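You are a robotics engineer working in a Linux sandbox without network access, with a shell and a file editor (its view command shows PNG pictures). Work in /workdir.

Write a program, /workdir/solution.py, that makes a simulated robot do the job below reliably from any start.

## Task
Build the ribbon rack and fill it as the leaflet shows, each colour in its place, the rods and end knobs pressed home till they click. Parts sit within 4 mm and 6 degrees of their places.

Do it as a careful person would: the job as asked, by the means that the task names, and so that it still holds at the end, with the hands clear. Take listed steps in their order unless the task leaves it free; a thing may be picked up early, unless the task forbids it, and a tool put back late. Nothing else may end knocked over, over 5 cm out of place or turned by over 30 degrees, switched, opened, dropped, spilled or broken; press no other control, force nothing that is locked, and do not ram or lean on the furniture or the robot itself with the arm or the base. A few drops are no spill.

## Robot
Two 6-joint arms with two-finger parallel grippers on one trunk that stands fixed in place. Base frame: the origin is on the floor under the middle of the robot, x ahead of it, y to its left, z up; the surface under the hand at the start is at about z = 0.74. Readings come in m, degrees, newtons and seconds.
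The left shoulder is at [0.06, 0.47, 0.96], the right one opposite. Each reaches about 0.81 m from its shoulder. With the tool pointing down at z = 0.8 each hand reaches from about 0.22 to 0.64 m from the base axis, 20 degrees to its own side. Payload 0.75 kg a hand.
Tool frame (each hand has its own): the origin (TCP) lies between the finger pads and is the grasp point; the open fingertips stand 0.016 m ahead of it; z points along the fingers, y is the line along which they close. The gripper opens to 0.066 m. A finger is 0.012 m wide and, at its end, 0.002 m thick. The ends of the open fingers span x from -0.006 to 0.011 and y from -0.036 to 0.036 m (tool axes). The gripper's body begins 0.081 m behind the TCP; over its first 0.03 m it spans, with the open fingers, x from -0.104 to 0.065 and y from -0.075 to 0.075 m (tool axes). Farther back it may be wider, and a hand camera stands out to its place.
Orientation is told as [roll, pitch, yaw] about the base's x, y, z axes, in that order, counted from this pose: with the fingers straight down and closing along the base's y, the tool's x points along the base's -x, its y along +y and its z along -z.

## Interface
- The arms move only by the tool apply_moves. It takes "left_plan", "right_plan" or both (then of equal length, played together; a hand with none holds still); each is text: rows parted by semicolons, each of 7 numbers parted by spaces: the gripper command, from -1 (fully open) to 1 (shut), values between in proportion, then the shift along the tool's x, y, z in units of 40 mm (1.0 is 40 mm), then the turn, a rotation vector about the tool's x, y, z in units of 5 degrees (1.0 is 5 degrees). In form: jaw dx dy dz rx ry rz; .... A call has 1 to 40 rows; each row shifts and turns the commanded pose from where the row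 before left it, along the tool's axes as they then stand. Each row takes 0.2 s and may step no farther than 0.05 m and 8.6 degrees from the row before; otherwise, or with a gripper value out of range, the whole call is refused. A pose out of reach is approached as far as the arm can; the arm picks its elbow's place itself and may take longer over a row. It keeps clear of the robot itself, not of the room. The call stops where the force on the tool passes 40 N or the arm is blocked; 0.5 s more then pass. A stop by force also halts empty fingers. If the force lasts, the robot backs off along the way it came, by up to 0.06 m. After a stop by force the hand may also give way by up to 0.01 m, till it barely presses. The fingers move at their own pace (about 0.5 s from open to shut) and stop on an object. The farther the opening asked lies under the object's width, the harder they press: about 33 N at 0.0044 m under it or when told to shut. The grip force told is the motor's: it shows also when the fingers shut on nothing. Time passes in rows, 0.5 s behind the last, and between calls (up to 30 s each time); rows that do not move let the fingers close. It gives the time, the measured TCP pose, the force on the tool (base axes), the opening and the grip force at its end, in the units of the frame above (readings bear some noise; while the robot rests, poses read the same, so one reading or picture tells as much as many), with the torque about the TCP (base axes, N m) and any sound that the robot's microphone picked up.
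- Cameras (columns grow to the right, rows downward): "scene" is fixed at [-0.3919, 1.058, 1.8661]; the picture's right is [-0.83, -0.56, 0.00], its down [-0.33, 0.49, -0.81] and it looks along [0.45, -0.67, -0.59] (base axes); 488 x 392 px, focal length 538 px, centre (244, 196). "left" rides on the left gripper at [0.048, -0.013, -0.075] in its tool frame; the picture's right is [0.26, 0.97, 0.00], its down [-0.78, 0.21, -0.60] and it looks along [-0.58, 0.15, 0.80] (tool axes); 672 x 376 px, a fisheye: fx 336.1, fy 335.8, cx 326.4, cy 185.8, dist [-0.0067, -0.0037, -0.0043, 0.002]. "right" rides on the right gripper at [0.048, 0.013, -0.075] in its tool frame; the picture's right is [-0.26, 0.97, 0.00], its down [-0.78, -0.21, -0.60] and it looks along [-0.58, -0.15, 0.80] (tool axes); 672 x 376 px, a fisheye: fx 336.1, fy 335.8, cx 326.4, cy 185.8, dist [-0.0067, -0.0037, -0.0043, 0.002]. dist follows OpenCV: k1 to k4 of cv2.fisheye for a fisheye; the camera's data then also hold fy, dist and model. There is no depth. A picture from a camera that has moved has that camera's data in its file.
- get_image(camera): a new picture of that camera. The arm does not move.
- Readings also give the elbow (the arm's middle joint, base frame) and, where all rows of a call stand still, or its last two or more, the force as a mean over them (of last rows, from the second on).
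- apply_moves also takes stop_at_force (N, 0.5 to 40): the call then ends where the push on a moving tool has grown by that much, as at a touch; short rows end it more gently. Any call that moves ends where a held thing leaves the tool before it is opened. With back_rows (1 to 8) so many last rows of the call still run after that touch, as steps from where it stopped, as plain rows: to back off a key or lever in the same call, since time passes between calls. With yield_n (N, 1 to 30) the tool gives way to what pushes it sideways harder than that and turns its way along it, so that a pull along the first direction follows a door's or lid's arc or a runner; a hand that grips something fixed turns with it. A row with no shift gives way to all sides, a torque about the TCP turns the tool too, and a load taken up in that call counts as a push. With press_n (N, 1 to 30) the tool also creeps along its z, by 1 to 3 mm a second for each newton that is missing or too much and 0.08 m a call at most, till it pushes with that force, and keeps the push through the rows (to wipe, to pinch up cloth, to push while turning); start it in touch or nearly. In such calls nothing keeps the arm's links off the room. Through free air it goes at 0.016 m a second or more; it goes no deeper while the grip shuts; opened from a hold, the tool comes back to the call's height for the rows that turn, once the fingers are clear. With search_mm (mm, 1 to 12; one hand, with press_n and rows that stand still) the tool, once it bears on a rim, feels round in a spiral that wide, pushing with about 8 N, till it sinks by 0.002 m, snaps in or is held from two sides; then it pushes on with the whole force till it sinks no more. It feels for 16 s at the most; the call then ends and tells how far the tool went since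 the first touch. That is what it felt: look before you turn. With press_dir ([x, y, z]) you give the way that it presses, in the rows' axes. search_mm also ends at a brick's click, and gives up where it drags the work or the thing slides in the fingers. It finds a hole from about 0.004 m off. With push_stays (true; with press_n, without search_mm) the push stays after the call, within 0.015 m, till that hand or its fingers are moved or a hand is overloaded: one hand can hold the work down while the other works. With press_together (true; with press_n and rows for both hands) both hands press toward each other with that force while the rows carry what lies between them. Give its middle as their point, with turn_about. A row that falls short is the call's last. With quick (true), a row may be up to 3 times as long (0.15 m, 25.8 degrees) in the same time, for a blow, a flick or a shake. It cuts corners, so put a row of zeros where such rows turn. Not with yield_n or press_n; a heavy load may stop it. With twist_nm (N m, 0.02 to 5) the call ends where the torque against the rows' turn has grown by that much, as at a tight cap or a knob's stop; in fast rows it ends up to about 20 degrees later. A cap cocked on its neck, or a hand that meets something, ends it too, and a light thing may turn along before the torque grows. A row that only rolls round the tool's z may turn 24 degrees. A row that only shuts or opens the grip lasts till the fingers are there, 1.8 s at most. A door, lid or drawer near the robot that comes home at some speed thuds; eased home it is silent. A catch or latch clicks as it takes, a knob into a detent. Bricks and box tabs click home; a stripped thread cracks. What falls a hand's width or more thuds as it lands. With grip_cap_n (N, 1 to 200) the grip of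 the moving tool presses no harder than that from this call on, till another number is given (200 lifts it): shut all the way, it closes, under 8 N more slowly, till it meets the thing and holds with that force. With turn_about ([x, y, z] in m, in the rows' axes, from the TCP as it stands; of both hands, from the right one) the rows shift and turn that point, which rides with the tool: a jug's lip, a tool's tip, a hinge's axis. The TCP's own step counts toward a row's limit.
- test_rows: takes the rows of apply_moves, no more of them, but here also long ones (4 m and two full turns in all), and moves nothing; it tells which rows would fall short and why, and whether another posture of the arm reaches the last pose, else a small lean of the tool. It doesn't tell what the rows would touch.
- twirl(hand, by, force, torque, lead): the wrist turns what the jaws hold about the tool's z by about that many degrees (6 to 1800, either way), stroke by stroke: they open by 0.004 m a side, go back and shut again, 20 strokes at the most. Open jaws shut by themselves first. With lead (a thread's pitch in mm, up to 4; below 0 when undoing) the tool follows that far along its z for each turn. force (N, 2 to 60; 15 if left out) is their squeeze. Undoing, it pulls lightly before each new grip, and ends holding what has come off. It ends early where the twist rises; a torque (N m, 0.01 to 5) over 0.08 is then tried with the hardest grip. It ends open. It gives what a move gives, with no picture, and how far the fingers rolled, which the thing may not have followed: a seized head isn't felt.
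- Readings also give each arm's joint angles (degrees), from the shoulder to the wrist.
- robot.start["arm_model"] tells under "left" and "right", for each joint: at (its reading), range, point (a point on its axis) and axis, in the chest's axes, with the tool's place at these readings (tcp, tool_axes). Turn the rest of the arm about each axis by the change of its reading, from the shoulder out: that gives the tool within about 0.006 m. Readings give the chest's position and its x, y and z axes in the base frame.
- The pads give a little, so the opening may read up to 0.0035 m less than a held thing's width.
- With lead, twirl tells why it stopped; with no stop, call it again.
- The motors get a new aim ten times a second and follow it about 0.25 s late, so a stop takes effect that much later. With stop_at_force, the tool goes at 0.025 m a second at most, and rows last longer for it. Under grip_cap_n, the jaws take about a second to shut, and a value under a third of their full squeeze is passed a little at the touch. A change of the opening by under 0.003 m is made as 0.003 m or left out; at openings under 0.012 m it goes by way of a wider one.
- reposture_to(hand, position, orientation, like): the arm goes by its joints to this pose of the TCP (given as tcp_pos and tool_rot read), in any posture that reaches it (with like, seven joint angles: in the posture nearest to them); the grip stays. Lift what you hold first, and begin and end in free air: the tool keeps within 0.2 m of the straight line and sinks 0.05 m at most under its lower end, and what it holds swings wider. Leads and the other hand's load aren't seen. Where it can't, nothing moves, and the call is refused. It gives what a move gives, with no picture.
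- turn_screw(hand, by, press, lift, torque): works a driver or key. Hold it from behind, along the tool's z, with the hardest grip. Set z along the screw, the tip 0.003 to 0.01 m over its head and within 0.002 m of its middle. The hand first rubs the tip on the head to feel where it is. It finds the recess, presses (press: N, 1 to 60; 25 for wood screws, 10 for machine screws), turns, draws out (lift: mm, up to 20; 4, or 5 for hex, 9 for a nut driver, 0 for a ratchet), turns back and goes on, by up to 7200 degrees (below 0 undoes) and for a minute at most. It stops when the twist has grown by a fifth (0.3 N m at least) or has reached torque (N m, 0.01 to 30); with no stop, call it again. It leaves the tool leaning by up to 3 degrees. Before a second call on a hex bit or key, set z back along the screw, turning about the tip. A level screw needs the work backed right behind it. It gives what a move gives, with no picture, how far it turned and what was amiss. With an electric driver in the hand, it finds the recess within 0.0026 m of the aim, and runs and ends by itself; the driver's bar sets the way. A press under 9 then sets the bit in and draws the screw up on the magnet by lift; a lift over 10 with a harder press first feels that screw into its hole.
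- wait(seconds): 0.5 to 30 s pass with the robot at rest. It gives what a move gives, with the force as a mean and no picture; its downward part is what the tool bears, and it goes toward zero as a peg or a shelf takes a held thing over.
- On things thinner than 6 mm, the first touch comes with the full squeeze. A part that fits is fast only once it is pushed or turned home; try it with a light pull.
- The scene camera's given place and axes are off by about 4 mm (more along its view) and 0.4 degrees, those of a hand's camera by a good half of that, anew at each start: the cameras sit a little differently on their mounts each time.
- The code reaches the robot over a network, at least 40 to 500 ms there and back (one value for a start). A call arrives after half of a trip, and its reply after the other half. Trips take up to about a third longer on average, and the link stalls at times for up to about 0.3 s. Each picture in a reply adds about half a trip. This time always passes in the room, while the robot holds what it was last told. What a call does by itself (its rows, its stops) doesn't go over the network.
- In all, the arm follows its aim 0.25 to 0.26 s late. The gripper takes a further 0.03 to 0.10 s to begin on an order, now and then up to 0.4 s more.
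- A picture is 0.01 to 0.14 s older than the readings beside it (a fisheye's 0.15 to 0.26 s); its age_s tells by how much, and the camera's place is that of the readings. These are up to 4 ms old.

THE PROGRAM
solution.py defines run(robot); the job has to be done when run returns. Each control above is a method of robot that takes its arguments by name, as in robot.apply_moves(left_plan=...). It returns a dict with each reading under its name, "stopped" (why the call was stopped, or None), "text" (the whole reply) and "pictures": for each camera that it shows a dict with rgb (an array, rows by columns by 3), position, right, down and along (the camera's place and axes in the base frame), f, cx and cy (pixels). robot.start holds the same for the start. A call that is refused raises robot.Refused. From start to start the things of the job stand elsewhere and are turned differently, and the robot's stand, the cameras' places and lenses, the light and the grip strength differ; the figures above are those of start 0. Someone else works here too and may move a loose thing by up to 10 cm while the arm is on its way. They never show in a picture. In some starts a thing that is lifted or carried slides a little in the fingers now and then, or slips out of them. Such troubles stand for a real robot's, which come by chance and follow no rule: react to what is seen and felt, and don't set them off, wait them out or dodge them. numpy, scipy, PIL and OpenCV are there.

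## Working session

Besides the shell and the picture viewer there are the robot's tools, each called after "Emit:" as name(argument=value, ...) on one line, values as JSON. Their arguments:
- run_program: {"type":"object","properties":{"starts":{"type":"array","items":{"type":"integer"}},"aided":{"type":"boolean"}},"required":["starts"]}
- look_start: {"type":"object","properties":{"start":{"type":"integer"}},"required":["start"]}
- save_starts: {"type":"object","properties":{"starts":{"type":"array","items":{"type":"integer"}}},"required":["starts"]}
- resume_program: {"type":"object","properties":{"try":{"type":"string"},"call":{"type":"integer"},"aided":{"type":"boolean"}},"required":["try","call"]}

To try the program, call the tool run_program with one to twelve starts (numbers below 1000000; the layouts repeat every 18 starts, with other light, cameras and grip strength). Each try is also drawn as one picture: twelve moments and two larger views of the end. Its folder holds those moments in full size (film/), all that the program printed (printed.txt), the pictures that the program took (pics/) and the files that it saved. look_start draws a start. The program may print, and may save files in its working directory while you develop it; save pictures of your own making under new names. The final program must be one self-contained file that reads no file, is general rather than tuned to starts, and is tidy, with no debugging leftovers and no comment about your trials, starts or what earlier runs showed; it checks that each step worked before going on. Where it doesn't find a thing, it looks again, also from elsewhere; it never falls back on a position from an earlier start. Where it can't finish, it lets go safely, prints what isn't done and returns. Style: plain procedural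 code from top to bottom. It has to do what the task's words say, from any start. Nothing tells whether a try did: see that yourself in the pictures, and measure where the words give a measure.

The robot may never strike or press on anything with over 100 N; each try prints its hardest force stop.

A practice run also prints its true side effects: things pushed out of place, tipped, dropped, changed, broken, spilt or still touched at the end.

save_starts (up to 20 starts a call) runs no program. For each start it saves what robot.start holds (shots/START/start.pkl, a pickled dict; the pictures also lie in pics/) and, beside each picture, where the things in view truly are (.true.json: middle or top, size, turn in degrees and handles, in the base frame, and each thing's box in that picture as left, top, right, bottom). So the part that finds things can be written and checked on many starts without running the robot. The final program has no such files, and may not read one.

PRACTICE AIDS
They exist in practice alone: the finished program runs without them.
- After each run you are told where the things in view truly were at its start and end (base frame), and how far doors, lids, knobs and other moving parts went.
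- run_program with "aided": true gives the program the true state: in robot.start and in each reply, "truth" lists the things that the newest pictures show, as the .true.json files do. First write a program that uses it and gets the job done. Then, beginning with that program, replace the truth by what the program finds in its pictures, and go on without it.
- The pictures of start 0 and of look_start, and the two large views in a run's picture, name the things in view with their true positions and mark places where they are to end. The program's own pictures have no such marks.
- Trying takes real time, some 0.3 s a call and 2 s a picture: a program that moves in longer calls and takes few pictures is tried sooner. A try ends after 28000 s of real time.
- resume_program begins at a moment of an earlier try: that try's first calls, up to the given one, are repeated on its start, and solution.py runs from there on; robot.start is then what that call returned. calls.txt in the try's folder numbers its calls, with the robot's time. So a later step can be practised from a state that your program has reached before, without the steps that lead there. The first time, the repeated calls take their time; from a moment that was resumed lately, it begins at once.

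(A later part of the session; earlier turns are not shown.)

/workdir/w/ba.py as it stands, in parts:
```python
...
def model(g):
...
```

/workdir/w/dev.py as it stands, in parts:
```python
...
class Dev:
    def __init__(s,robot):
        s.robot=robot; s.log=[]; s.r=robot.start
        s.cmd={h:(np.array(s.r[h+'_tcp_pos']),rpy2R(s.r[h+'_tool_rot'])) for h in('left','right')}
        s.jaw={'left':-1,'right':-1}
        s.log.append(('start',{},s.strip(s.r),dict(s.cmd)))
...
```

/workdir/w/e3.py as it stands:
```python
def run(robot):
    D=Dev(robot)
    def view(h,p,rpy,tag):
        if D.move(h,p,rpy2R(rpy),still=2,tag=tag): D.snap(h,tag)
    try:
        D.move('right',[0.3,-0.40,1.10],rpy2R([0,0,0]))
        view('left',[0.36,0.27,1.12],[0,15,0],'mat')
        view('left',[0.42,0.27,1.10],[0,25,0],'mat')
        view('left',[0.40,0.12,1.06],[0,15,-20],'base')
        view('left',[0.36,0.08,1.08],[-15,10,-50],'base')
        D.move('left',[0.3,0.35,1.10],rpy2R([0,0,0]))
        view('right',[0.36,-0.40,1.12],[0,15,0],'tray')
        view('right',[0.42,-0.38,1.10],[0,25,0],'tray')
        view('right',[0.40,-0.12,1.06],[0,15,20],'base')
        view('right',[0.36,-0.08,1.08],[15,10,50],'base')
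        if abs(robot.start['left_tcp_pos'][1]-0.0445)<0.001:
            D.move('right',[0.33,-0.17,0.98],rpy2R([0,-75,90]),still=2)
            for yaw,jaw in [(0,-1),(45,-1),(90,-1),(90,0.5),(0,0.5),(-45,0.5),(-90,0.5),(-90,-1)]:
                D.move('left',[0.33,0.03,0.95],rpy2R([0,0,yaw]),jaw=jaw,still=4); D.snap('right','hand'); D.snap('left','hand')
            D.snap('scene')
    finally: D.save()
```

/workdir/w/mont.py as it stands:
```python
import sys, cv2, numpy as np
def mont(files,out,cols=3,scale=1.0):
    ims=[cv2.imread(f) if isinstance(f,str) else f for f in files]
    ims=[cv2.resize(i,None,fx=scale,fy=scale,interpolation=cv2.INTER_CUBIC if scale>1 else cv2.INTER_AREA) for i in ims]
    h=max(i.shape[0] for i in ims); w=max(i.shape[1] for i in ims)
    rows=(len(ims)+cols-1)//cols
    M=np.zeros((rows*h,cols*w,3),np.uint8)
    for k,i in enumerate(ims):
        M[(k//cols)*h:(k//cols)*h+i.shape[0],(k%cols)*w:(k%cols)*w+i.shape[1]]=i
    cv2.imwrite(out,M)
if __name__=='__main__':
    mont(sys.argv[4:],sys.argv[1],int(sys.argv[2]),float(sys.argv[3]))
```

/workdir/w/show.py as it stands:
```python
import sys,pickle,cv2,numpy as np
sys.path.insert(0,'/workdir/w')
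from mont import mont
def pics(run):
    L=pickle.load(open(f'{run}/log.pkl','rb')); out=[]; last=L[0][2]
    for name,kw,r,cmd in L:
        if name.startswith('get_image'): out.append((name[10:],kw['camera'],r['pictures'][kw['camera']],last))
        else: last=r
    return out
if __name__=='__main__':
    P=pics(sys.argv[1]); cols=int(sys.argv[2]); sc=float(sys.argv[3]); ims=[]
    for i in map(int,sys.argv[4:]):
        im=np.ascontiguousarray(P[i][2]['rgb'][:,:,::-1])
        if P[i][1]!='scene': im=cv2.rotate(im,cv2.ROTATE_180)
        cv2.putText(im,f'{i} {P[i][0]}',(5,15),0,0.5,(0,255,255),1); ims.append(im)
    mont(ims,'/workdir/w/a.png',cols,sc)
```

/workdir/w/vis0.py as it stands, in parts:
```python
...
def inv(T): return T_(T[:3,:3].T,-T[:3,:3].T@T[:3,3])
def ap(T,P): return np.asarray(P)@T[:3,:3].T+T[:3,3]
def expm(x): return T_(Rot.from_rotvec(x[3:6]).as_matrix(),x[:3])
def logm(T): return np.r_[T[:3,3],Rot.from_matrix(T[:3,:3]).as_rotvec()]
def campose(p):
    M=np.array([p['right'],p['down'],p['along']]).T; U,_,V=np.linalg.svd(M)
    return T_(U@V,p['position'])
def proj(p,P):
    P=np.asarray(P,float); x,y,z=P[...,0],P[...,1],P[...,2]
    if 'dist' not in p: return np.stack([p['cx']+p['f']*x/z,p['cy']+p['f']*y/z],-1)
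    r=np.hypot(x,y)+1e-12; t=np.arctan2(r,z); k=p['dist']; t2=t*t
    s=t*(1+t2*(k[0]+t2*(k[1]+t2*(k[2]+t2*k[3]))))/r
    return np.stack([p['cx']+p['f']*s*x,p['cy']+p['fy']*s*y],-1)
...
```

View /workdir/w/a.png

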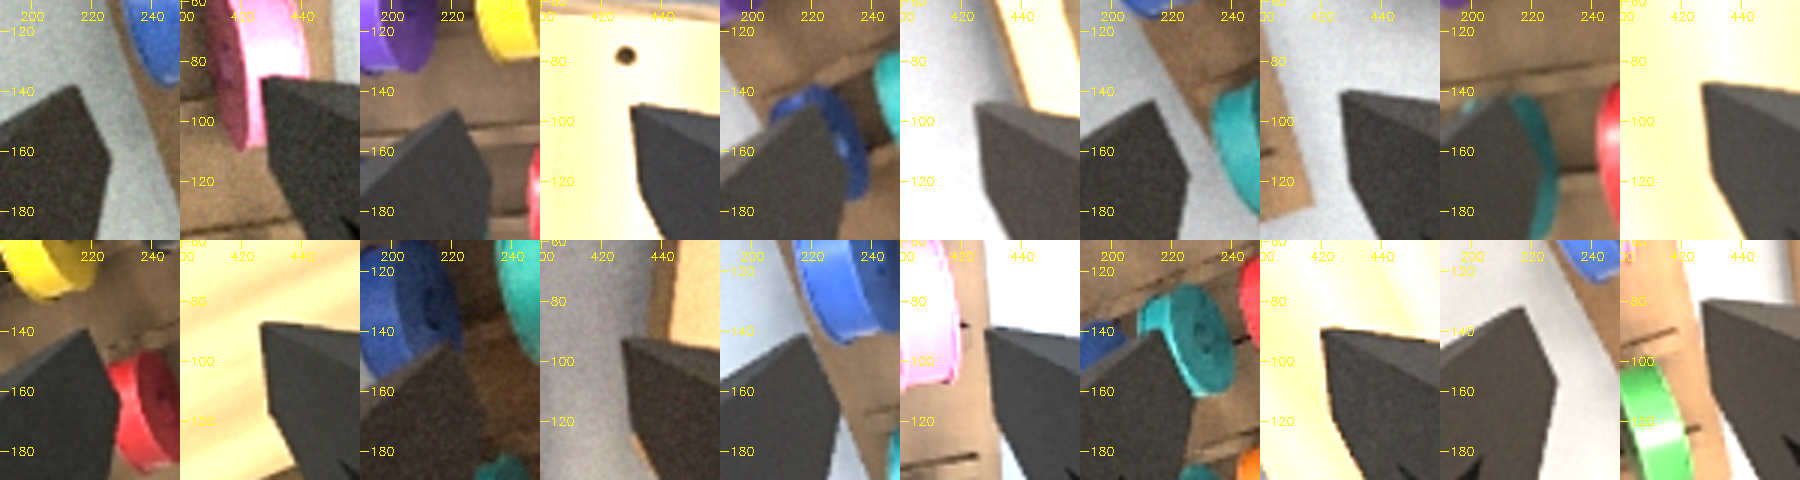

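```bash
cd /workdir; cat > w/fing.py <<'E'
import sys,pickle; sys.path.insert(0,'/workdir/w')
from vis0 import *; from kin import *; from show import pics; from mont import mont
np.set_printoptions(precision=1,suppress=True,linewidth=170)
MOUNT={'left':expm(np.array([0.0477,-0.0126,-0.0738,-0.5434,-0.419,1.2644])),'right':expm(np.array([0.0477,0.0128,-0.0753,-0.448,-0.583,1.7593]))}
obs=[]
for s in range(18):
    d=pickle.load(open(f'/workdir/shots/{s}/start.pkl','rb'))
    for k,h in enumerate(['left','right']): obs.append((2*s+k,h,d['pictures'][h],d[h+'_finger_gap']))
PP=pics('/workdir/runs/004_start7')
for j in (29,30,31): obs.append((15,'right',PP[j][2],PP[j][3]['right_finger_gap']))
PP=pics('/workdir/runs/005_start7')
for j in (11,13,15,17): obs.append((14,'left',PP[j][2],PP[j][3]['left_finger_gap']))
V=np.array([[9.5,0,15.5],[-1.5,0,15.5],[-12,2,-12],[-24,4.5,-45],[9.5,1.2,15.5],[14.5,10,-8],[19.5,18,-35]],float); V0=V.copy()
E=[(0,1,-1),(1,2,-1),(2,3,-1),(4,5,1),(5,6,1)]
def pts(V,g):
    P=[];T=[];S=[]
    for side in(-1,1):
        for a,b,pol in E:
            t=np.linspace(.15,.85,5 if a==0 else 10)[:,None]; p=(V[a]+(V[b]-V[a])*t)/1000+[0,g/2,0]; d=np.tile(V[b]-V[a],(len(t),1)); inn=np.array([5,6,-10])/1000+[0,g/2,0]
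            P.append(p*[1,side,1]);T.append(d*[1,side,1]/np.linalg.norm(d[0]));S.append(np.tile(inn*[1,side,1],(len(t),1)))
    return np.concatenate(P),np.concatenate(T),np.concatenate(S)
M=[MOUNT[['left','right'][k%2]].copy() for k in range(36)]
Fs=[cv2.GaussianBlur(o[2]['rgb'].astype(np.float32),(0,0),0.7) for o in obs]
for it,w in enumerate([14,14,10,8,6,4,3,3,2,2]):
    N=V.size+216; H=np.zeros((N,N)); b=np.zeros(N); rs=[]
    for (k,h,p,g),F in zip(obs,Fs):
        P,T,S=pts(V,g); Ti=inv(M[k]); uv=proj(p,ap(Ti,P)); d=proj(p,ap(Ti,P+T*1e-4))-uv; n=np.stack([-d[:,1],d[:,0]],1); n/=np.linalg.norm(n,axis=1)[:,None]
        n*=np.sign(((uv-proj(p,ap(Ti,S)))*n).sum(1))[:,None]
        s=np.arange(-w-1,w+1.01,.5); pr=cv2.remap(F,(uv[:,None]+s[None,:,None]*n[:,None]).astype(np.float32),None,cv2.INTER_CUBIC).mean(2)
        gr=pr[:,2:]-pr[:,:-2]; i=gr[:,1:-1].argmax(1)+1; r=np.arange(len(i)); a,bb,c=gr[r,i-1],gr[r,i],gr[r,i+1]
        off=s[1:-1][i]+np.clip(.25*(a-c)/np.minimum(a-2*bb+c,-1e-6),-.5,.5); ok=(bb>10)&(uv>3).all(1)&(uv<[668,372]).all(1)
        J=np.zeros((len(P),N))
        if it>1:
          for a in range(V.size): V2=V.copy(); V2.flat[a]+=.05; J[:,a]=((proj(p,ap(Ti,pts(V2,g)[0]))-uv)*n).sum(1)/.05
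        for a in range(6): d=np.zeros(6); d[a]=1e-5; J[:,V.size+6*k+a]=((proj(p,ap(inv(M[k]@expm(d)),P))-uv)*n).sum(1)/1e-5
        W=ok/(1+(off/(.3*w))**2); H+=J.T@(J*W[:,None]); b+=J.T@(W*off); rs.append(np.median(abs(off[ok])))
    pw=np.r_[np.full(V.size,.3),np.tile([1/.002**2]*3+[1/.004**2]*3,36)]; pw[[2,5,8,11,14,17,20]]=30
    x=np.r_[(V-V0).ravel(),np.concatenate([logm(inv(MOUNT[['left','right'][k%2]])@M[k]) for k in range(36)])]
    dx=np.linalg.solve(H+np.diag(pw),b-pw*x); V+=dx[:V.size].reshape(-1,3); M=[M[k]@expm(dx[V.size+6*k:][:6]) for k in range(36)]
print(V,np.round(rs,2))
for k in(0,1):
    X=np.array([np.r_[(M[j][:3,3]-MOUNT[['left','right'][k]][:3,3])*1000,np.degrees(logm(inv(MOUNT[['left','right'][k]])@M[j])[3:])*10] for j in range(k,36,2)]); print(X.mean(0),X.std(0))
print((M[14][:3,3]-MOUNT['left'][:3,3])*1000,(M[15][:3,3]-MOUNT['right'][:3,3])*1000)
pickle.dump(M,open('/workdir/w/mounts.pkl','wb'))
E
time python3 w/fing.py
```

```text
[[  9.5   0.   15.7]
 [ -1.4  -0.   15.7]
 [-11.7   2.9 -12. ]
 [-23.3   6.1 -45. ]
 [  8.4   2.4  15.5]
 [ 13.1  12.5  -8. ]
 [ 18.6  24.1 -35. ]] [0.1 0.1 0.1 0.1 0.1 0.1 0.1 0.1 0.1 0.1 0.1 0.1 0.1 0.1 0.2 0.1 0.1 0.1 0.1 0.1 0.1 0.1 0.1 0.1 0.2 0.1 0.1 0.1 0.1 0.1 0.1 0.1 0.1 0.2 0.1 0.1 0.1 0.1 0.2 0.2 0.2 0.2
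 0.2]
[ 0.   0.2 -1.8 -0.2  1.1  0.1] [2.3 1.5 2.  0.7 0.7 1.6]
[ 0.1  0.  -0.7 -0.2 -0.3  0.7] [1.6 1.2 2.3 0.8 0.7 1.1]
[-2.8 -1.9 -0.7] [-0.3  0.4  0.5]
real	0m4.002s
user	0m7.017s
sys	0m0.297s
```

```bash
cd /workdir; df -h /workdir | tail -1
python3 - <<'E'
import sys; sys.path.insert(0,'/workdir/w')
from show import *
ims=[]
for s in [2,4,6,13,17]:
    P=pics(f'/workdir/runs/005_start{s}')
    for j in(1,3): ims.append(cv2.rotate(np.ascontiguousarray(P[j][2]['rgb'][:,:,::-1]),cv2.ROTATE_180))
for s,c in[(3,'left'),(11,'right')]: ims.append(cv2.rotate(cv2.imread(f'/workdir/shots/{s}/pics/000_{c}.png'),cv2.ROTATE_180))
mont(ims,'/workdir/w/a.png',4,0.74)
E
```

```text
/dev/vda        252G  1.6G   80G   2% /
```

View /workdir/w/a.png

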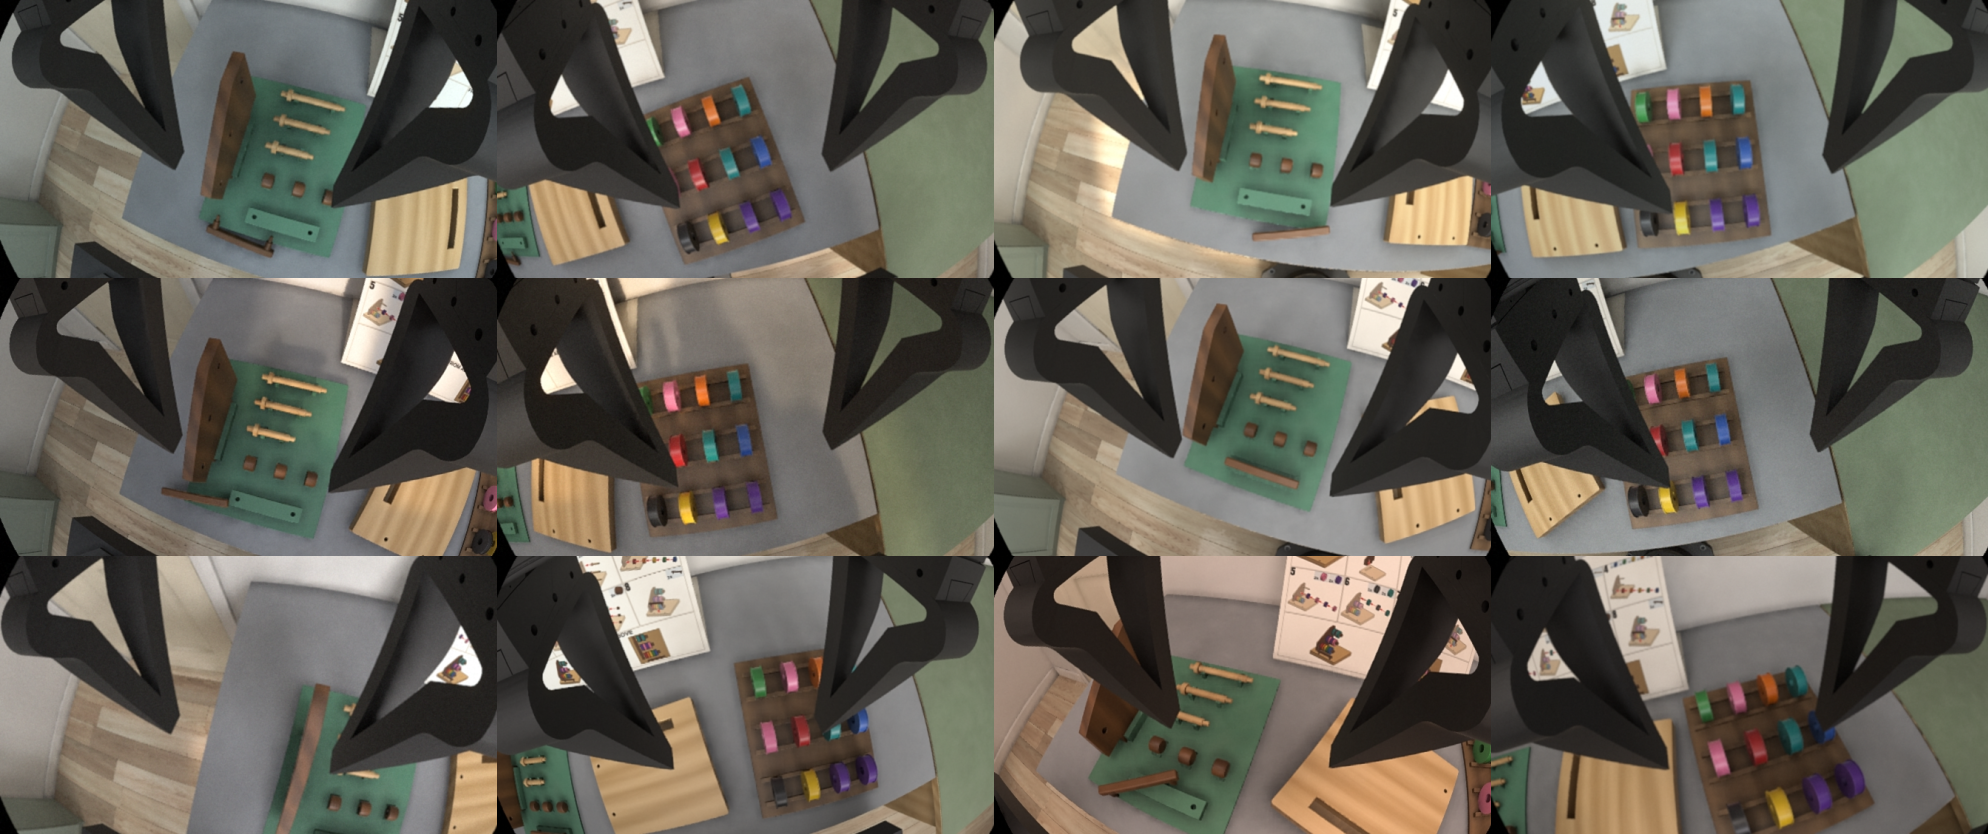

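```bash
cd /workdir; cat > w/p1_geom.py <<'E'
"""Builds the ribbon rack with two arms and their hand cameras.

Every part has a shape model. Its edges are fitted to the hand pictures, and one Kalman filter keeps the
poses of the parts together with the errors of the arms' readings. All moves aim at the filter's poses.
Lengths are in metres (in mm where a table says so), angles in degrees. Poses are 4 x 4 matrices.
"""
import cv2
import numpy as np
from scipy.optimize import linear_sum_assignment

MM = 0.001
DEG = np.pi / 180
X, Y, Z = np.eye(3)
HANDS = ("left", "right")
OTHER = {"left": "right", "right": "left"}
TABLE = 0.74


# ---------------------------------------------------------------- poses

def unit(v):
    return np.asarray(v, float) / (np.linalg.norm(v) + 1e-12)


def skew(v):
    return np.array([[0, -v[2], v[1]], [v[2], 0, -v[0]], [-v[1], v[0], 0]])


def rotation(vector):
    return cv2.Rodrigues(np.array(vector, float))[0]


def turn(axis, degrees):
    return rotation(unit(axis) * degrees * DEG)


def rotation_vector(R):
    sine = np.array([R[2, 1] - R[1, 2], R[0, 2] - R[2, 0], R[1, 0] - R[0, 1]]) / 2
    angle = np.arctan2(np.linalg.norm(sine), (np.trace(R) - 1) / 2)
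    return unit(sine) * angle if angle < 3 else cv2.Rodrigues(np.array(R, float))[0].ravel()


def swing(a, b):
    """The least rotation that takes direction a to direction b."""
    axis = np.cross(a, b)
    return rotation(unit(axis) * np.arctan2(np.linalg.norm(axis), np.dot(a, b)))


def pose(R=None, p=(0, 0, 0)):
    T = np.eye(4)
    T[:3, 3] = p
    if R is not None:
        T[:3, :3] = R
    return T


def shift(x, y, z):
    return pose(None, np.array([x, y, z]) * MM)


def moved(T, step):
    return pose(T[:3, :3], T[:3, 3] + step)


def inverse(T):
    return pose(T[:3, :3].T, -T[:3, :3].T @ T[:3, 3])


def apply(T, points):
    return np.asarray(points) @ T[:3, :3].T + T[:3, 3]


def from_twist(twist):
    return pose(rotation(twist[3:]), twist[:3])


def to_twist(T):
    return np.r_[T[:3, 3], rotation_vector(T[:3, :3])]


def adjoint(T):
    A = np.zeros((6, 6))
    A[:3, :3] = A[3:, 3:] = T[:3, :3]
    A[:3, 3:] = skew(T[:3, 3]) @ T[:3, :3]
    return A


def blend(A, B, part):
    R = A[:3, :3] @ rotation(rotation_vector(A[:3, :3].T @ B[:3, :3]) * part)
    return pose(R, A[:3, 3] + (B[:3, 3] - A[:3, 3]) * part)


def apart(A, B):
    """Distance and angle between two poses."""
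    twist = to_twist(inverse(A) @ B)
    return np.linalg.norm(twist[:3]), np.linalg.norm(twist[3:]) / DEG


def heading(T):
    return np.arctan2(T[1, 0], T[0, 0]) / DEG


def wrap(degrees):
    return (degrees + 180) % 360 - 180


# ---------------------------------------------------------------- the arms' kinematics

SIDE = {"left": -1, "right": 1}
UPPER_ARM, FOREARM, HAND_LENGTH, ARM_BEND = 0.3059, 0.3, 0.1997, 78.77
FLANGE = np.array([[0, 0, 1.0], [0, 1, 0], [-1, 0, 0]])
DOWN = np.diag([-1.0, 1, -1])


def shoulder(hand):
    return np.array([0.06, -0.47 * SIDE[hand], 0.96])


def links(hand, q):
    """The tool's pose, and a point and the axis of each joint."""
    s = SIDE[hand]
    waist = turn(Z, s * q[0])
    elbow = shoulder(hand) + waist @ turn(Y, q[1] - ARM_BEND) @ X * UPPER_ARM
    forearm = waist @ turn(Y, q[1] + q[2] - 90)
    wrist = elbow + forearm[:, 0] * FOREARM
    rolled = forearm @ turn(X, s * q[3])
    R = rolled @ turn(Y, q[4]) @ turn(X, s * q[5]) @ FLANGE
    points = np.array([shoulder(hand), shoulder(hand), elbow, wrist, wrist, wrist])
    axes = np.array([s * Z, waist[:, 1], waist[:, 1], s * forearm[:, 0], rolled[:, 1], s * R[:, 2]])
    return pose(R, wrist + R[:, 2] * HAND_LENGTH), points, axes


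def joints_for(hand, T):
    """The joint angles for a tool pose, with the elbow up and the wrist bent down."""
    s = SIDE[hand]
    wrist = T[:3, 3] - T[:3, 2] * HAND_LENGTH - shoulder(hand)
    rise = np.arcsin(wrist[2] / np.linalg.norm(wrist)) / DEG
    d = np.clip(np.linalg.norm(wrist), 0.05, UPPER_ARM + FOREARM - 1e-5)
    upper = np.arccos((UPPER_ARM ** 2 + d * d - FOREARM ** 2) / (2 * UPPER_ARM * d)) / DEG
    lower = np.arccos((FOREARM ** 2 + d * d - UPPER_ARM ** 2) / (2 * FOREARM * d)) / DEG
    waist = np.arctan2(wrist[1], wrist[0]) / DEG
    lift = ARM_BEND - rise - upper
    bend = 90 - lift - rise + lower
    M = (turn(Z, waist) @ turn(Y, lift + bend - 90)).T @ T[:3, :3] @ FLANGE.T
    return np.array([s * waist, lift, bend, s * np.arctan2(M[1, 0], -M[2, 0]) / DEG,
                     np.arccos(np.clip(M[0, 0], -1, 1)) / DEG, s * np.arctan2(M[0, 1], M[0, 2]) / DEG])


def ease(hand, T):
    """How many degrees the nearest joint is from a limit or a singular posture; below 0, out of reach."""
    q = joints_for(hand, T)
    return min(68 - q[1], q[2] - 26, 150 - q[2], 120 - abs(q[3]), q[4] - 12, 118 - q[4], 168 - abs(q[5]))
E
cat > w/p2_shapes.py <<'E'


# ---------------------------------------------------------------- shapes (given in mm)
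# The rack's frame lies in the middle of the base's top: x along the slot toward the upright's tall end,
# y along the rods toward the upright. Every part has these axes when it is in its place.

OUTLINE, CREASE, HOLLOW = 0, 1, 2      # an edge shows only against the background, always, or as a dark hole's rim


def edge_points(points, along, face_a, face_b, kind, spacing):
    count = len(points)
    index = np.arange(count) - count // 2
    rank = np.where(index == 0, 16, np.minimum(index & -index, 16))
    columns = [points * MM] + [np.broadcast_to(v, (count, 3)) for v in (along, face_a, face_b)]
    return np.column_stack(columns + [np.full(count, kind), rank * spacing * MM])


def straight_edge(a, b, face_a, face_b, kind, margin=2.0):
    length = np.linalg.norm(np.subtract(b, a))
    steps = np.arange(margin, length - margin + 0.01, 1.5)
    steps += (length - margin - steps[-1]) / 2
    along = unit(np.subtract(b, a))
    return edge_points(a + steps[:, None] * along, along, face_a, face_b, kind, 1.5)


def round_edge(centre, face, radius, kind):
    count = 16 if radius < 6 else 32 if radius < 15 else 96
    angles = np.arange(count)[:, None] * 2 * np.pi / count
    across = unit(np.cross(face, [0.3, 0.5, 0.8]))
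    out = across * np.cos(angles) + np.cross(face, across) * np.sin(angles)
    wall = -out if kind == HOLLOW else out
    return edge_points(centre + radius * out, np.cross(face, out), face, wall, kind, 2 * np.pi * radius / count)


def prism(outline, axis, low, high, kinds=(OUTLINE, CREASE, OUTLINE), margin=2.0):
    """A convex outline drawn out along an axis. kinds: those of the low, high and side edges, or None."""
    outline = np.array(outline, float)
    runs = np.roll(outline, -1, 0) - outline
    normals = np.insert([unit([v, -u]) for u, v in runs], axis, 0, axis=1)
    up = np.eye(3)[axis]
    lows, highs = np.insert(outline, axis, low, axis=1), np.insert(outline, axis, high, axis=1)
    edges = []
    for i, normal in enumerate(normals):
        j = (i + 1) % len(normals)
        for kind, a, b, face in zip(kinds, (lows[i], highs[i], lows[j]), (lows[j], highs[j], highs[j]),
                                    (-up, up, normals[j])):
            if kind is not None:
                edges.append(straight_edge(a, b, normal, face, kind, margin))
    corners = np.vstack([lows, highs]) * MM
    planes = np.vstack([normals, -up, up])
    return {"corners": corners, "planes": planes, "offsets": (corners @ planes.T).max(0), "edges": edges}


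def block(xs, ys, zs, kinds=(None, None, None), margin=2.0):
    return prism([(xs[0], ys[0]), (xs[1], ys[0]), (xs[1], ys[1]), (xs[0], ys[1])], 2, *zs, kinds, margin)


def drum(centre, axis, low, high, radius, rims=(None, None), sides=True):
    """A cylinder. rims: the kinds of its low and high rims, or None."""
    centre = np.array(centre, float)
    ends = [centre + axis * low, centre + axis * high]
    edges = [round_edge(end, face, radius, kind) for end, face, kind in zip(ends, (-axis, axis), rims)
             if kind is not None]
    corners = np.vstack([round_edge(end, axis, radius, CREASE)[::1 if radius < 6 else 2 if radius < 15 else 4, :3]
                         for end in ends])
    return {"corners": corners, "start": ends[0] * MM, "axis": axis, "length": (high - low) * MM,
            "radius": radius * MM, "sides": sides, "edges": edges}


def hull(corners):
    """The convex body round some corners."""
    corners = np.array(corners, float) * MM
    planes = np.unique(ConvexHull(corners).equations.round(6), axis=0)
    return {"corners": corners, "planes": planes[:, :3], "offsets": -planes[:, 3], "edges": []}


def shape(colour, solids, marks=()):
    for solid in solids:
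        solid["centre"] = (solid["corners"].min(0) + solid["corners"].max(0)) / 2
        solid["reach"] = np.linalg.norm(solid["corners"] - solid["centre"], axis=1).max() * 1.02
    edges = [e for solid in solids for e in solid["edges"]] + list(marks)
    return {"colour": colour, "solids": solids, "edges": np.vstack(edges + [np.zeros((0, 14))])}


SLOT_X, SLOT_Y, SLOT_SIZE = 14.3, 75.0, (60.2, 9.2)
BASE_SIZE = (120, 110, 28)
BAR_X, BAR_Y, BAR_LEGS = -105.0, -10.0, 50.0
BAR_SHOULDER, BAR_FOOT = 24.0, 34.0
UPRIGHT_HALF, TENON = 9.0, 18.0
ROD_HOLES = [(-72.4, 46.7), (0.0, 81.6), (72.4, 116.5)]
ROD_ENDS = [112.4, 94.1, 75.9]
PEG, COLLAR, TIP = 11.4, 9.2, 10.3
SPOOL_WIDTH, SPOOL_RADIUS = 18.0, 28.0
KNOB_HALF, KNOB_RADIUS = 9.2, 12.4


def base_shape():
    x, y, height = BASE_SIZE
    corners = [np.array([SLOT_X + i * SLOT_SIZE[0], SLOT_Y + j * SLOT_SIZE[1], 0])
               for i, j in ((-1, -1), (1, -1), (1, 1), (-1, 1))]
    marks = [straight_edge(corners[i], corners[(i + 1) % 4], Z, wall, HOLLOW) for i, wall in enumerate((Y, -X, -Y, X))]
    marks += [round_edge([BAR_X, BAR_Y + s * BAR_LEGS, 0], Z, 3.4, HOLLOW) for s in (-1, 1)]
    return shape("beech", [block((-x, x), (-y, y), (-height, 0), (OUTLINE, CREASE, None), 6)], marks)


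def upright_shape():
    plate = prism([(-100, 0), (100, 0), (100, 146), (51, 146), (-100, 74)], 1, -UPRIGHT_HALF, UPRIGHT_HALF,
                  (CREASE, CREASE, OUTLINE))
    tenon = block((-60, 60), (-UPRIGHT_HALF, UPRIGHT_HALF), (-TENON, 0), (OUTLINE, None, OUTLINE))
    holes = [round_edge([x, -UPRIGHT_HALF, z], -Y, 4.8, HOLLOW) for x, z in ROD_HOLES]
    return shape("walnut", [plate, tenon], holes)


def rod_shape(end):
    return shape("beech", [drum((0, 0, 0), Y, 0, PEG, 4.9, (None, OUTLINE)),
                           drum((0, 0, 0), Y, -COLLAR, 0, 10.2, (CREASE, CREASE)),
                           drum((0, 0, 0), Y, TIP - end, -COLLAR, 6.0, (OUTLINE, None)),
                           drum((0, 0, 0), Y, -end, TIP - end, 3.8, (CREASE, None))])


def knob_shape():
    return shape("walnut", [drum((0, 0, 0), Y, -KNOB_HALF, KNOB_HALF, KNOB_RADIUS, (OUTLINE, OUTLINE))],
                 [round_edge([0, KNOB_HALF, 0], Y, 3.8, HOLLOW)])


def spool_shape(colour):
    half = SPOOL_WIDTH / 2
    return shape(colour, [drum((0, 0, 0), Y, -half, half, SPOOL_RADIUS, (CREASE, CREASE), False)],
                 [round_edge([0, s * half, 0], s * Y, 7.7, HOLLOW) for s in (-1, 1)])


def bar_shape():
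    beam = block((-6.6, 6.6), (-63.4, 63.4), (-5.6, 5.6), (OUTLINE, OUTLINE, OUTLINE), 3)
    legs = [drum((0, s * BAR_LEGS, 0), Z, -BAR_SHOULDER, -6, 5.6, (OUTLINE, None)) for s in (-1, 1)]
    pegs = [drum((0, s * BAR_LEGS, 0), Z, -BAR_FOOT, -BAR_SHOULDER, 3.6, (OUTLINE, None)) for s in (-1, 1)]
    return shape("walnut", [beam] + legs + pegs)


def mat_shape():
    return shape("felt", [block((-150, 150), (-221.5, 28.5), (0, 6), (None, OUTLINE, None), 4),
                          block((-56, 56), (-21, 21), (6, 20)), block((-127, -99), (-184, -58), (6, 18.5))])


def tray_shape():
    rails = [block((x + s * 19 - 3.5, x + s * 19 + 3.5), (-112, 112), (6, 13)) for x in (-98, 0, 98) for s in (-1, 1)]
    return shape("plywood", [block((-130.7, 125.8), (-120, 120), (0, 6), (OUTLINE, OUTLINE, None), 4)] + rails)


FINGER_OUTLINE = [[(9.5, 0, 15.7), (-1.4, 0, 15.7), (-11.7, 2.9, -12), (-23.3, 6.1, -45)],
                  [(8.4, 2.4, 15.5), (13.1, 12.5, -8), (18.6, 24.1, -35)]]
FINGER_BODY = [[(9.5, 0, 15.7), (-1.4, 0, 15.7), (8.4, 2.4, 15.7), (-1, 2.4, 15.7), (13.1, 12.5, -8), (-10, 12.5, -8),
                (19.5, 25, -37), (-21, 25, -37), (19.5, 5, -37), (-21, 5, -37)],
               [(x, y, z) for x, z in ((19.5, -37), (26.5, -43), (28, -52), (22, -85), (-25, -85), (-31, -50),
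                                       (-21, -37)) for y in (5.5, 28)]]


def finger_shape(side, outlined):
    """A finger with its inner face at y = 0; outlined: with the edges that the hand's own camera sees."""
    mirror = np.array([1, side, 1])
    marks = []
    for line in FINGER_OUTLINE if outlined else []:
        line = np.array(line) * mirror
        for a, b in zip(line, line[1:]):
            out = np.cross(b - a, a - [48, 0, -75])
            out = unit(out) * np.sign(out @ (a - mirror * [5, 6, -10]))
            marks.append(straight_edge(a, b, out, out, CREASE))
    return shape("finger", [hull(np.array(corners) * mirror) for corners in FINGER_BODY], marks)


def hand_shape():
    return shape("finger", [block((-40, 30), (-75, 75), (-125, -81)), block((-110, -30), (-24, 24), (-135, -81)),
                            block((25, 65), (-25, 25), (-100, -72)), drum((0, 0, 0), Z, -230, -125, 36, sides=False)])
E
sed -i 's/^from scipy.optimize import linear_sum_assignment/from scipy.optimize import linear_sum_assignment\nfrom scipy.spatial import ConvexHull/' w/p1_geom.py
cat > w/p3_filter.py <<'E'


# ---------------------------------------------------------------- the filter
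# Each thing has a pose on its parent (None: the room) and six places in the covariance, for a small twist
# in its own frame. A hand's parent pose is what its readings and its arm's errors give.

ARM_SPREAD = np.r_[np.full(6, 2 * DEG), np.full(4, 0.7 * DEG), np.full(3, 10 * MM), np.full(3, 4 * MM),
                   np.full(3, 0.7 * DEG)]       # joint offsets, sag of four joints, arm's place, tool's place
WOBBLE = np.r_[np.full(3, 0.7 * MM), np.full(3, 0.2 * DEG)]     # what these errors leave unexplained
READ_MOUNT = {"left": from_twist(np.array([0.0477, -0.0126, -0.0738, -0.5434, -0.419, 1.2644])),
              "right": from_twist(np.array([0.0477, 0.0128, -0.0753, -0.448, -0.583, 1.7593]))}

things = {}
arms = {}
world = {}


def spread(mm, degrees, axes=None):
    """A covariance from spreads along and about some axes."""
    A = adjoint(pose(axes))
    return A @ np.diag(np.r_[np.ones(3) * mm * MM, np.ones(3) * degrees * DEG] ** 2) @ A.T


def reserve(count):
    size = len(world["cov"])
    world["cov"] = np.pad(world["cov"], (0, count))
    return slice(size, size + count)


def put(name, parent, T, cov, form=None):
    """Sets a thing's pose anew, forgetting what was known of it."""
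    if name not in things:
        things[name] = {"at": reserve(6), "shape": form}
    thing = things[name]
    thing.update(parent=parent, pose=T, lost=False)
    world["cov"][thing["at"], :] = world["cov"][:, thing["at"]] = 0
    world["cov"][thing["at"], thing["at"]] = cov


def loosen(name, cov):
    world["cov"][things[name]["at"], things[name]["at"]] += cov


def true_tool(hand, read):
    """Where the tool is at a reading, and how that depends on the arm's errors (a twist in the room)."""
    errors = arms[hand]["errors"]
    q = joints_for(hand, read)
    ideal, points, axes = links(hand, q)
    weight = np.einsum("ij,ij->i", np.cross(ideal[:3, 3] - ideal[:3, 2] * 0.1 - points, Z), axes)
    sag = np.zeros((6, 4))
    sag[1:5] = np.diag(weight[1:5] / [0.5, 0.3, 0.1, 0.1])
    bent, points, axes = links(hand, q + (errors[:6] + sag @ errors[6:10]) / DEG)
    T = moved(bent @ inverse(ideal) @ read, errors[10:13]) @ from_twist(errors[13:])
    joints = np.column_stack([np.cross(points + errors[10:13], axes), axes]).T
    return T, np.hstack([joints, joints @ sag, np.eye(6, 3), adjoint(T)])


def where(name):
    thing = things[name]
    if name in HANDS:
        return arms[name]["tool"] @ thing["pose"]
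    return thing["pose"] if thing["parent"] is None else where(thing["parent"]) @ thing["pose"]


def on(parent, name):
    """A thing's pose in another thing's frame."""
    return inverse(where(parent)) @ where(name)


def dependence(name):
    """How a thing's pose, as a twist in the room, depends on the filter's state."""
    A = np.zeros((6, len(world["cov"])))
    while name is not None:
        A[:, things[name]["at"]] = adjoint(where(name))
        if name in HANDS:
            A[:, arms[name]["at"]] = arms[name]["slopes"]
        name = things[name]["parent"]
    return A


def doubt(name, against):
    """The covariance of a thing's pose, in its own frame, relative to another thing."""
    A = adjoint(inverse(where(name))) @ (dependence(name) - dependence(against))
    return A @ world["cov"] @ A.T


def snapshot():
    return {n: t["pose"] for n, t in things.items()}, {h: a["errors"] for h, a in arms.items()}


def correct(start, change):
    """Sets the state to a snapshot plus a change."""
    for name, T in start[0].items():
        step = change[things[name]["at"]]
        things[name]["pose"] = T @ from_twist(step) if step.any() else T
    for hand, arm in arms.items():
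        arm["errors"] = start[1][hand] + change[arm["at"]]
        arm["tool"], arm["slopes"] = true_tool(hand, arm["read"])


def note_pose(hand, read):
    """Takes a new reading of a tool's pose; the unexplained error is renewed as the arm moves."""
    arm, thing = arms[hand], things[hand]
    distance, angle = apart(arm["read"], read)
    keep = np.exp(-(distance + angle * 0.003) / 0.06 - 0.01)
    thing["pose"] = from_twist(to_twist(thing["pose"]) * keep)
    world["cov"][thing["at"], :] *= keep
    world["cov"][:, thing["at"]] *= keep
    loosen(hand, np.diag(WOBBLE ** 2) * (1 - keep ** 2))
    arm["read"] = read
    arm["tool"], arm["slopes"] = true_tool(hand, read)


def read_pose(reply, hand):
    roll, pitch, yaw = reply[hand + "_tool_rot"]
    return pose(turn(Z, yaw) @ turn(Y, pitch) @ turn(X, roll) @ DOWN, reply[hand + "_tcp_pos"])


def note_gap(hand, gap):
    arms[hand]["gap"] = gap
    for side in (-1, 1):
        things[f"{hand} finger {side}"]["pose"] = pose(None, Y * side * gap / 2)


def start_filter(reply):
    for table in (things, arms, world):
        table.clear()
    world.update(cov=np.zeros((0, 0)), white={})
    for hand in HANDS:
        read = read_pose(reply, hand)
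        arm = arms[hand] = {"at": reserve(len(ARM_SPREAD)), "errors": np.zeros(len(ARM_SPREAD)), "read": read}
        arm["tool"], arm["slopes"] = true_tool(hand, read)
        cov = np.diag(ARM_SPREAD ** 2)
        tip = np.hstack([np.eye(3), -skew(read[:3, 3])]) @ arm["slopes"]      # the tool's place is off by a few mm only
        gain = cov @ tip.T @ np.linalg.inv(tip @ cov @ tip.T + np.eye(3) * (6 * MM) ** 2)
        world["cov"][arm["at"], arm["at"]] = cov - gain @ tip @ cov
        put(hand, None, np.eye(4), np.diag(WOBBLE ** 2), hand_shape())
        put(hand + " eye", hand, pose(READ_MOUNT[hand][:3, :3], [0.048, 0.013 * SIDE[hand], -0.0757]), spread(2.2, 0.25))
        for side in (-1, 1):
            put(f"{hand} finger {side}", hand, np.eye(4), spread(0, 0), finger_shape(side, True))
        note_gap(hand, reply[hand + "_finger_gap"])


# ---------------------------------------------------------------- pictures

# log(red / green), log(blue / green) against the table's grey: mean, spread along and across the way from
# grey to that mean; then the least and the most brightness against the table's.
COLOURS = {
    "beech": (0.26, -0.44, 0.11, 0.05, 0.3, 3.0), "walnut": (0.36, -0.32, 0.12, 0.055, 0.08, 1.1),
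    "felt": (-0.42, -0.28, 0.14, 0.07, 0.15, 1.5), "plywood": (0.27, -0.33, 0.1, 0.05, 0.2, 1.1),
    "finger": (0.03, -0.06, 0.08, 0.08, 0.0, 0.75), "black": (0.02, -0.04, 0.07, 0.07, 0.0, 0.75),
    "red": (1.0, -0.02, 0.3, 0.12, 0.1, 2.0), "orange": (0.55, -0.85, 0.25, 0.12, 0.2, 2.5),
    "yellow": (0.16, -1.1, 0.35, 0.1, 0.2, 2.5), "green": (-0.65, -0.62, 0.25, 0.12, 0.1, 2.0),
    "blue": (-0.5, 0.5, 0.22, 0.12, 0.1, 2.0), "purple": (0.42, 0.72, 0.25, 0.12, 0.1, 2.0),
    "pink": (0.58, 0.24, 0.2, 0.1, 0.25, 2.5), "teal": (-0.85, -0.06, 0.3, 0.09, 0.1, 2.0)}


def project(lens, points):
    """Pixels of points in the camera's frame."""
    radius = np.hypot(points[..., 0], points[..., 1]) + 1e-12
    angle = np.arctan2(radius, points[..., 2])
    scale = angle * np.polyval(np.r_[lens["dist"][::-1], 1], np.minimum(angle, 1.4) ** 2) / radius
    return points[..., :2] * scale[..., None] * [lens["f"], lens["fy"]] + [lens["cx"], lens["cy"]]


def pixel_step(lens, points, directions):
    """Pixels that points move for each metre along directions."""
    return (project(lens, points + directions * 1e-5) - project(lens, points)) / 1e-5


def in_frame(view, pixels, border=3):
    size = np.array(view["image"].shape[1::-1])
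    inside = ((pixels > border) & (pixels < size - 1 - border)).all(-1)
    return inside & (np.linalg.norm(pixels - [view["lens"]["cx"], view["lens"]["cy"]], axis=-1) < 345)


def sample(image, pixels):
    flat = pixels.reshape(-1, 2).astype(np.float32)
    rows = np.pad(flat, ((0, -len(flat) % 256 + 256), (0, 0))).reshape(-1, 256, 2)
    values = cv2.remap(image, rows, None, cv2.INTER_LINEAR, borderMode=cv2.BORDER_REPLICATE)
    return values.reshape(-1, *image.shape[2:])[:len(flat)].reshape(pixels.shape[:-1] + image.shape[2:])


def tint(rgb):
    """Two logarithmic colour ratios and the logarithm of the brightness."""
    logs = np.log(rgb + 8.0)
    return np.stack([logs[..., 0] - logs[..., 1], logs[..., 2] - logs[..., 1], np.log(rgb.mean(-1) + 2.0)], -1)


def likeness(tints, colour):
    """From 0 to 1: how well tints (against the table's) go with a colour."""
    red, blue, along, across, dark, bright = COLOURS[colour]
    way = unit([red, blue])
    a, b = tints[..., 0] - red, tints[..., 1] - blue
    off = ((a * way[0] + b * way[1]) / along) ** 2 + ((b * way[0] - a * way[1]) / across) ** 2
    light = np.maximum(0, np.maximum(np.log(dark + 1e-3) - tints[..., 2], tints[..., 2] - np.log(bright)))
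    return 1 / (1 + ((off + (light / 0.1) ** 2) / 6) ** 2)


def crosses(solid, eye, rays, lengths):
    """Which rays from the eye pass through a solid before they end."""
    skin = 0.3 * MM
    if "planes" in solid:
        planes, offsets, near, far = solid["planes"], solid["offsets"] - skin, 0, lengths
    else:
        axis, start = solid["axis"], eye - solid["start"]
        planes = np.array([-axis, axis])
        offsets = planes @ solid["start"] + [-skin, solid["length"] - skin]
        flat, start = rays - np.outer(rays @ axis, axis), start - axis * (start @ axis)
        a, b = (flat ** 2).sum(1) + 1e-12, flat @ start
        root = np.sqrt(np.maximum(b * b - a * (start @ start - (solid["radius"] - skin) ** 2), 0))
        near, far = np.maximum((-b - root) / a, 0), np.minimum((-b + root) / a, lengths)
    slopes = rays @ planes.T + 1e-12
    meets = (offsets - planes @ eye) / slopes
    return np.maximum(near, np.where(slopes < 0, meets, -9).max(1)) < np.minimum(far, np.where(slopes > 0, meets, 9).min(1))


def hidden(hand, points, but=()):
    """Which points, in the frame of a hand's camera, lie behind a known thing."""
    lengths = np.linalg.norm(points, axis=1)
    rays = points / lengths[:, None]
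    covered = np.zeros(len(points), bool)
    camera = inverse(where(hand + " eye"))
    for name, thing in things.items():
        if thing["shape"] is None or thing["lost"] or name == hand or name in but:
            continue
        T = camera @ where(name)
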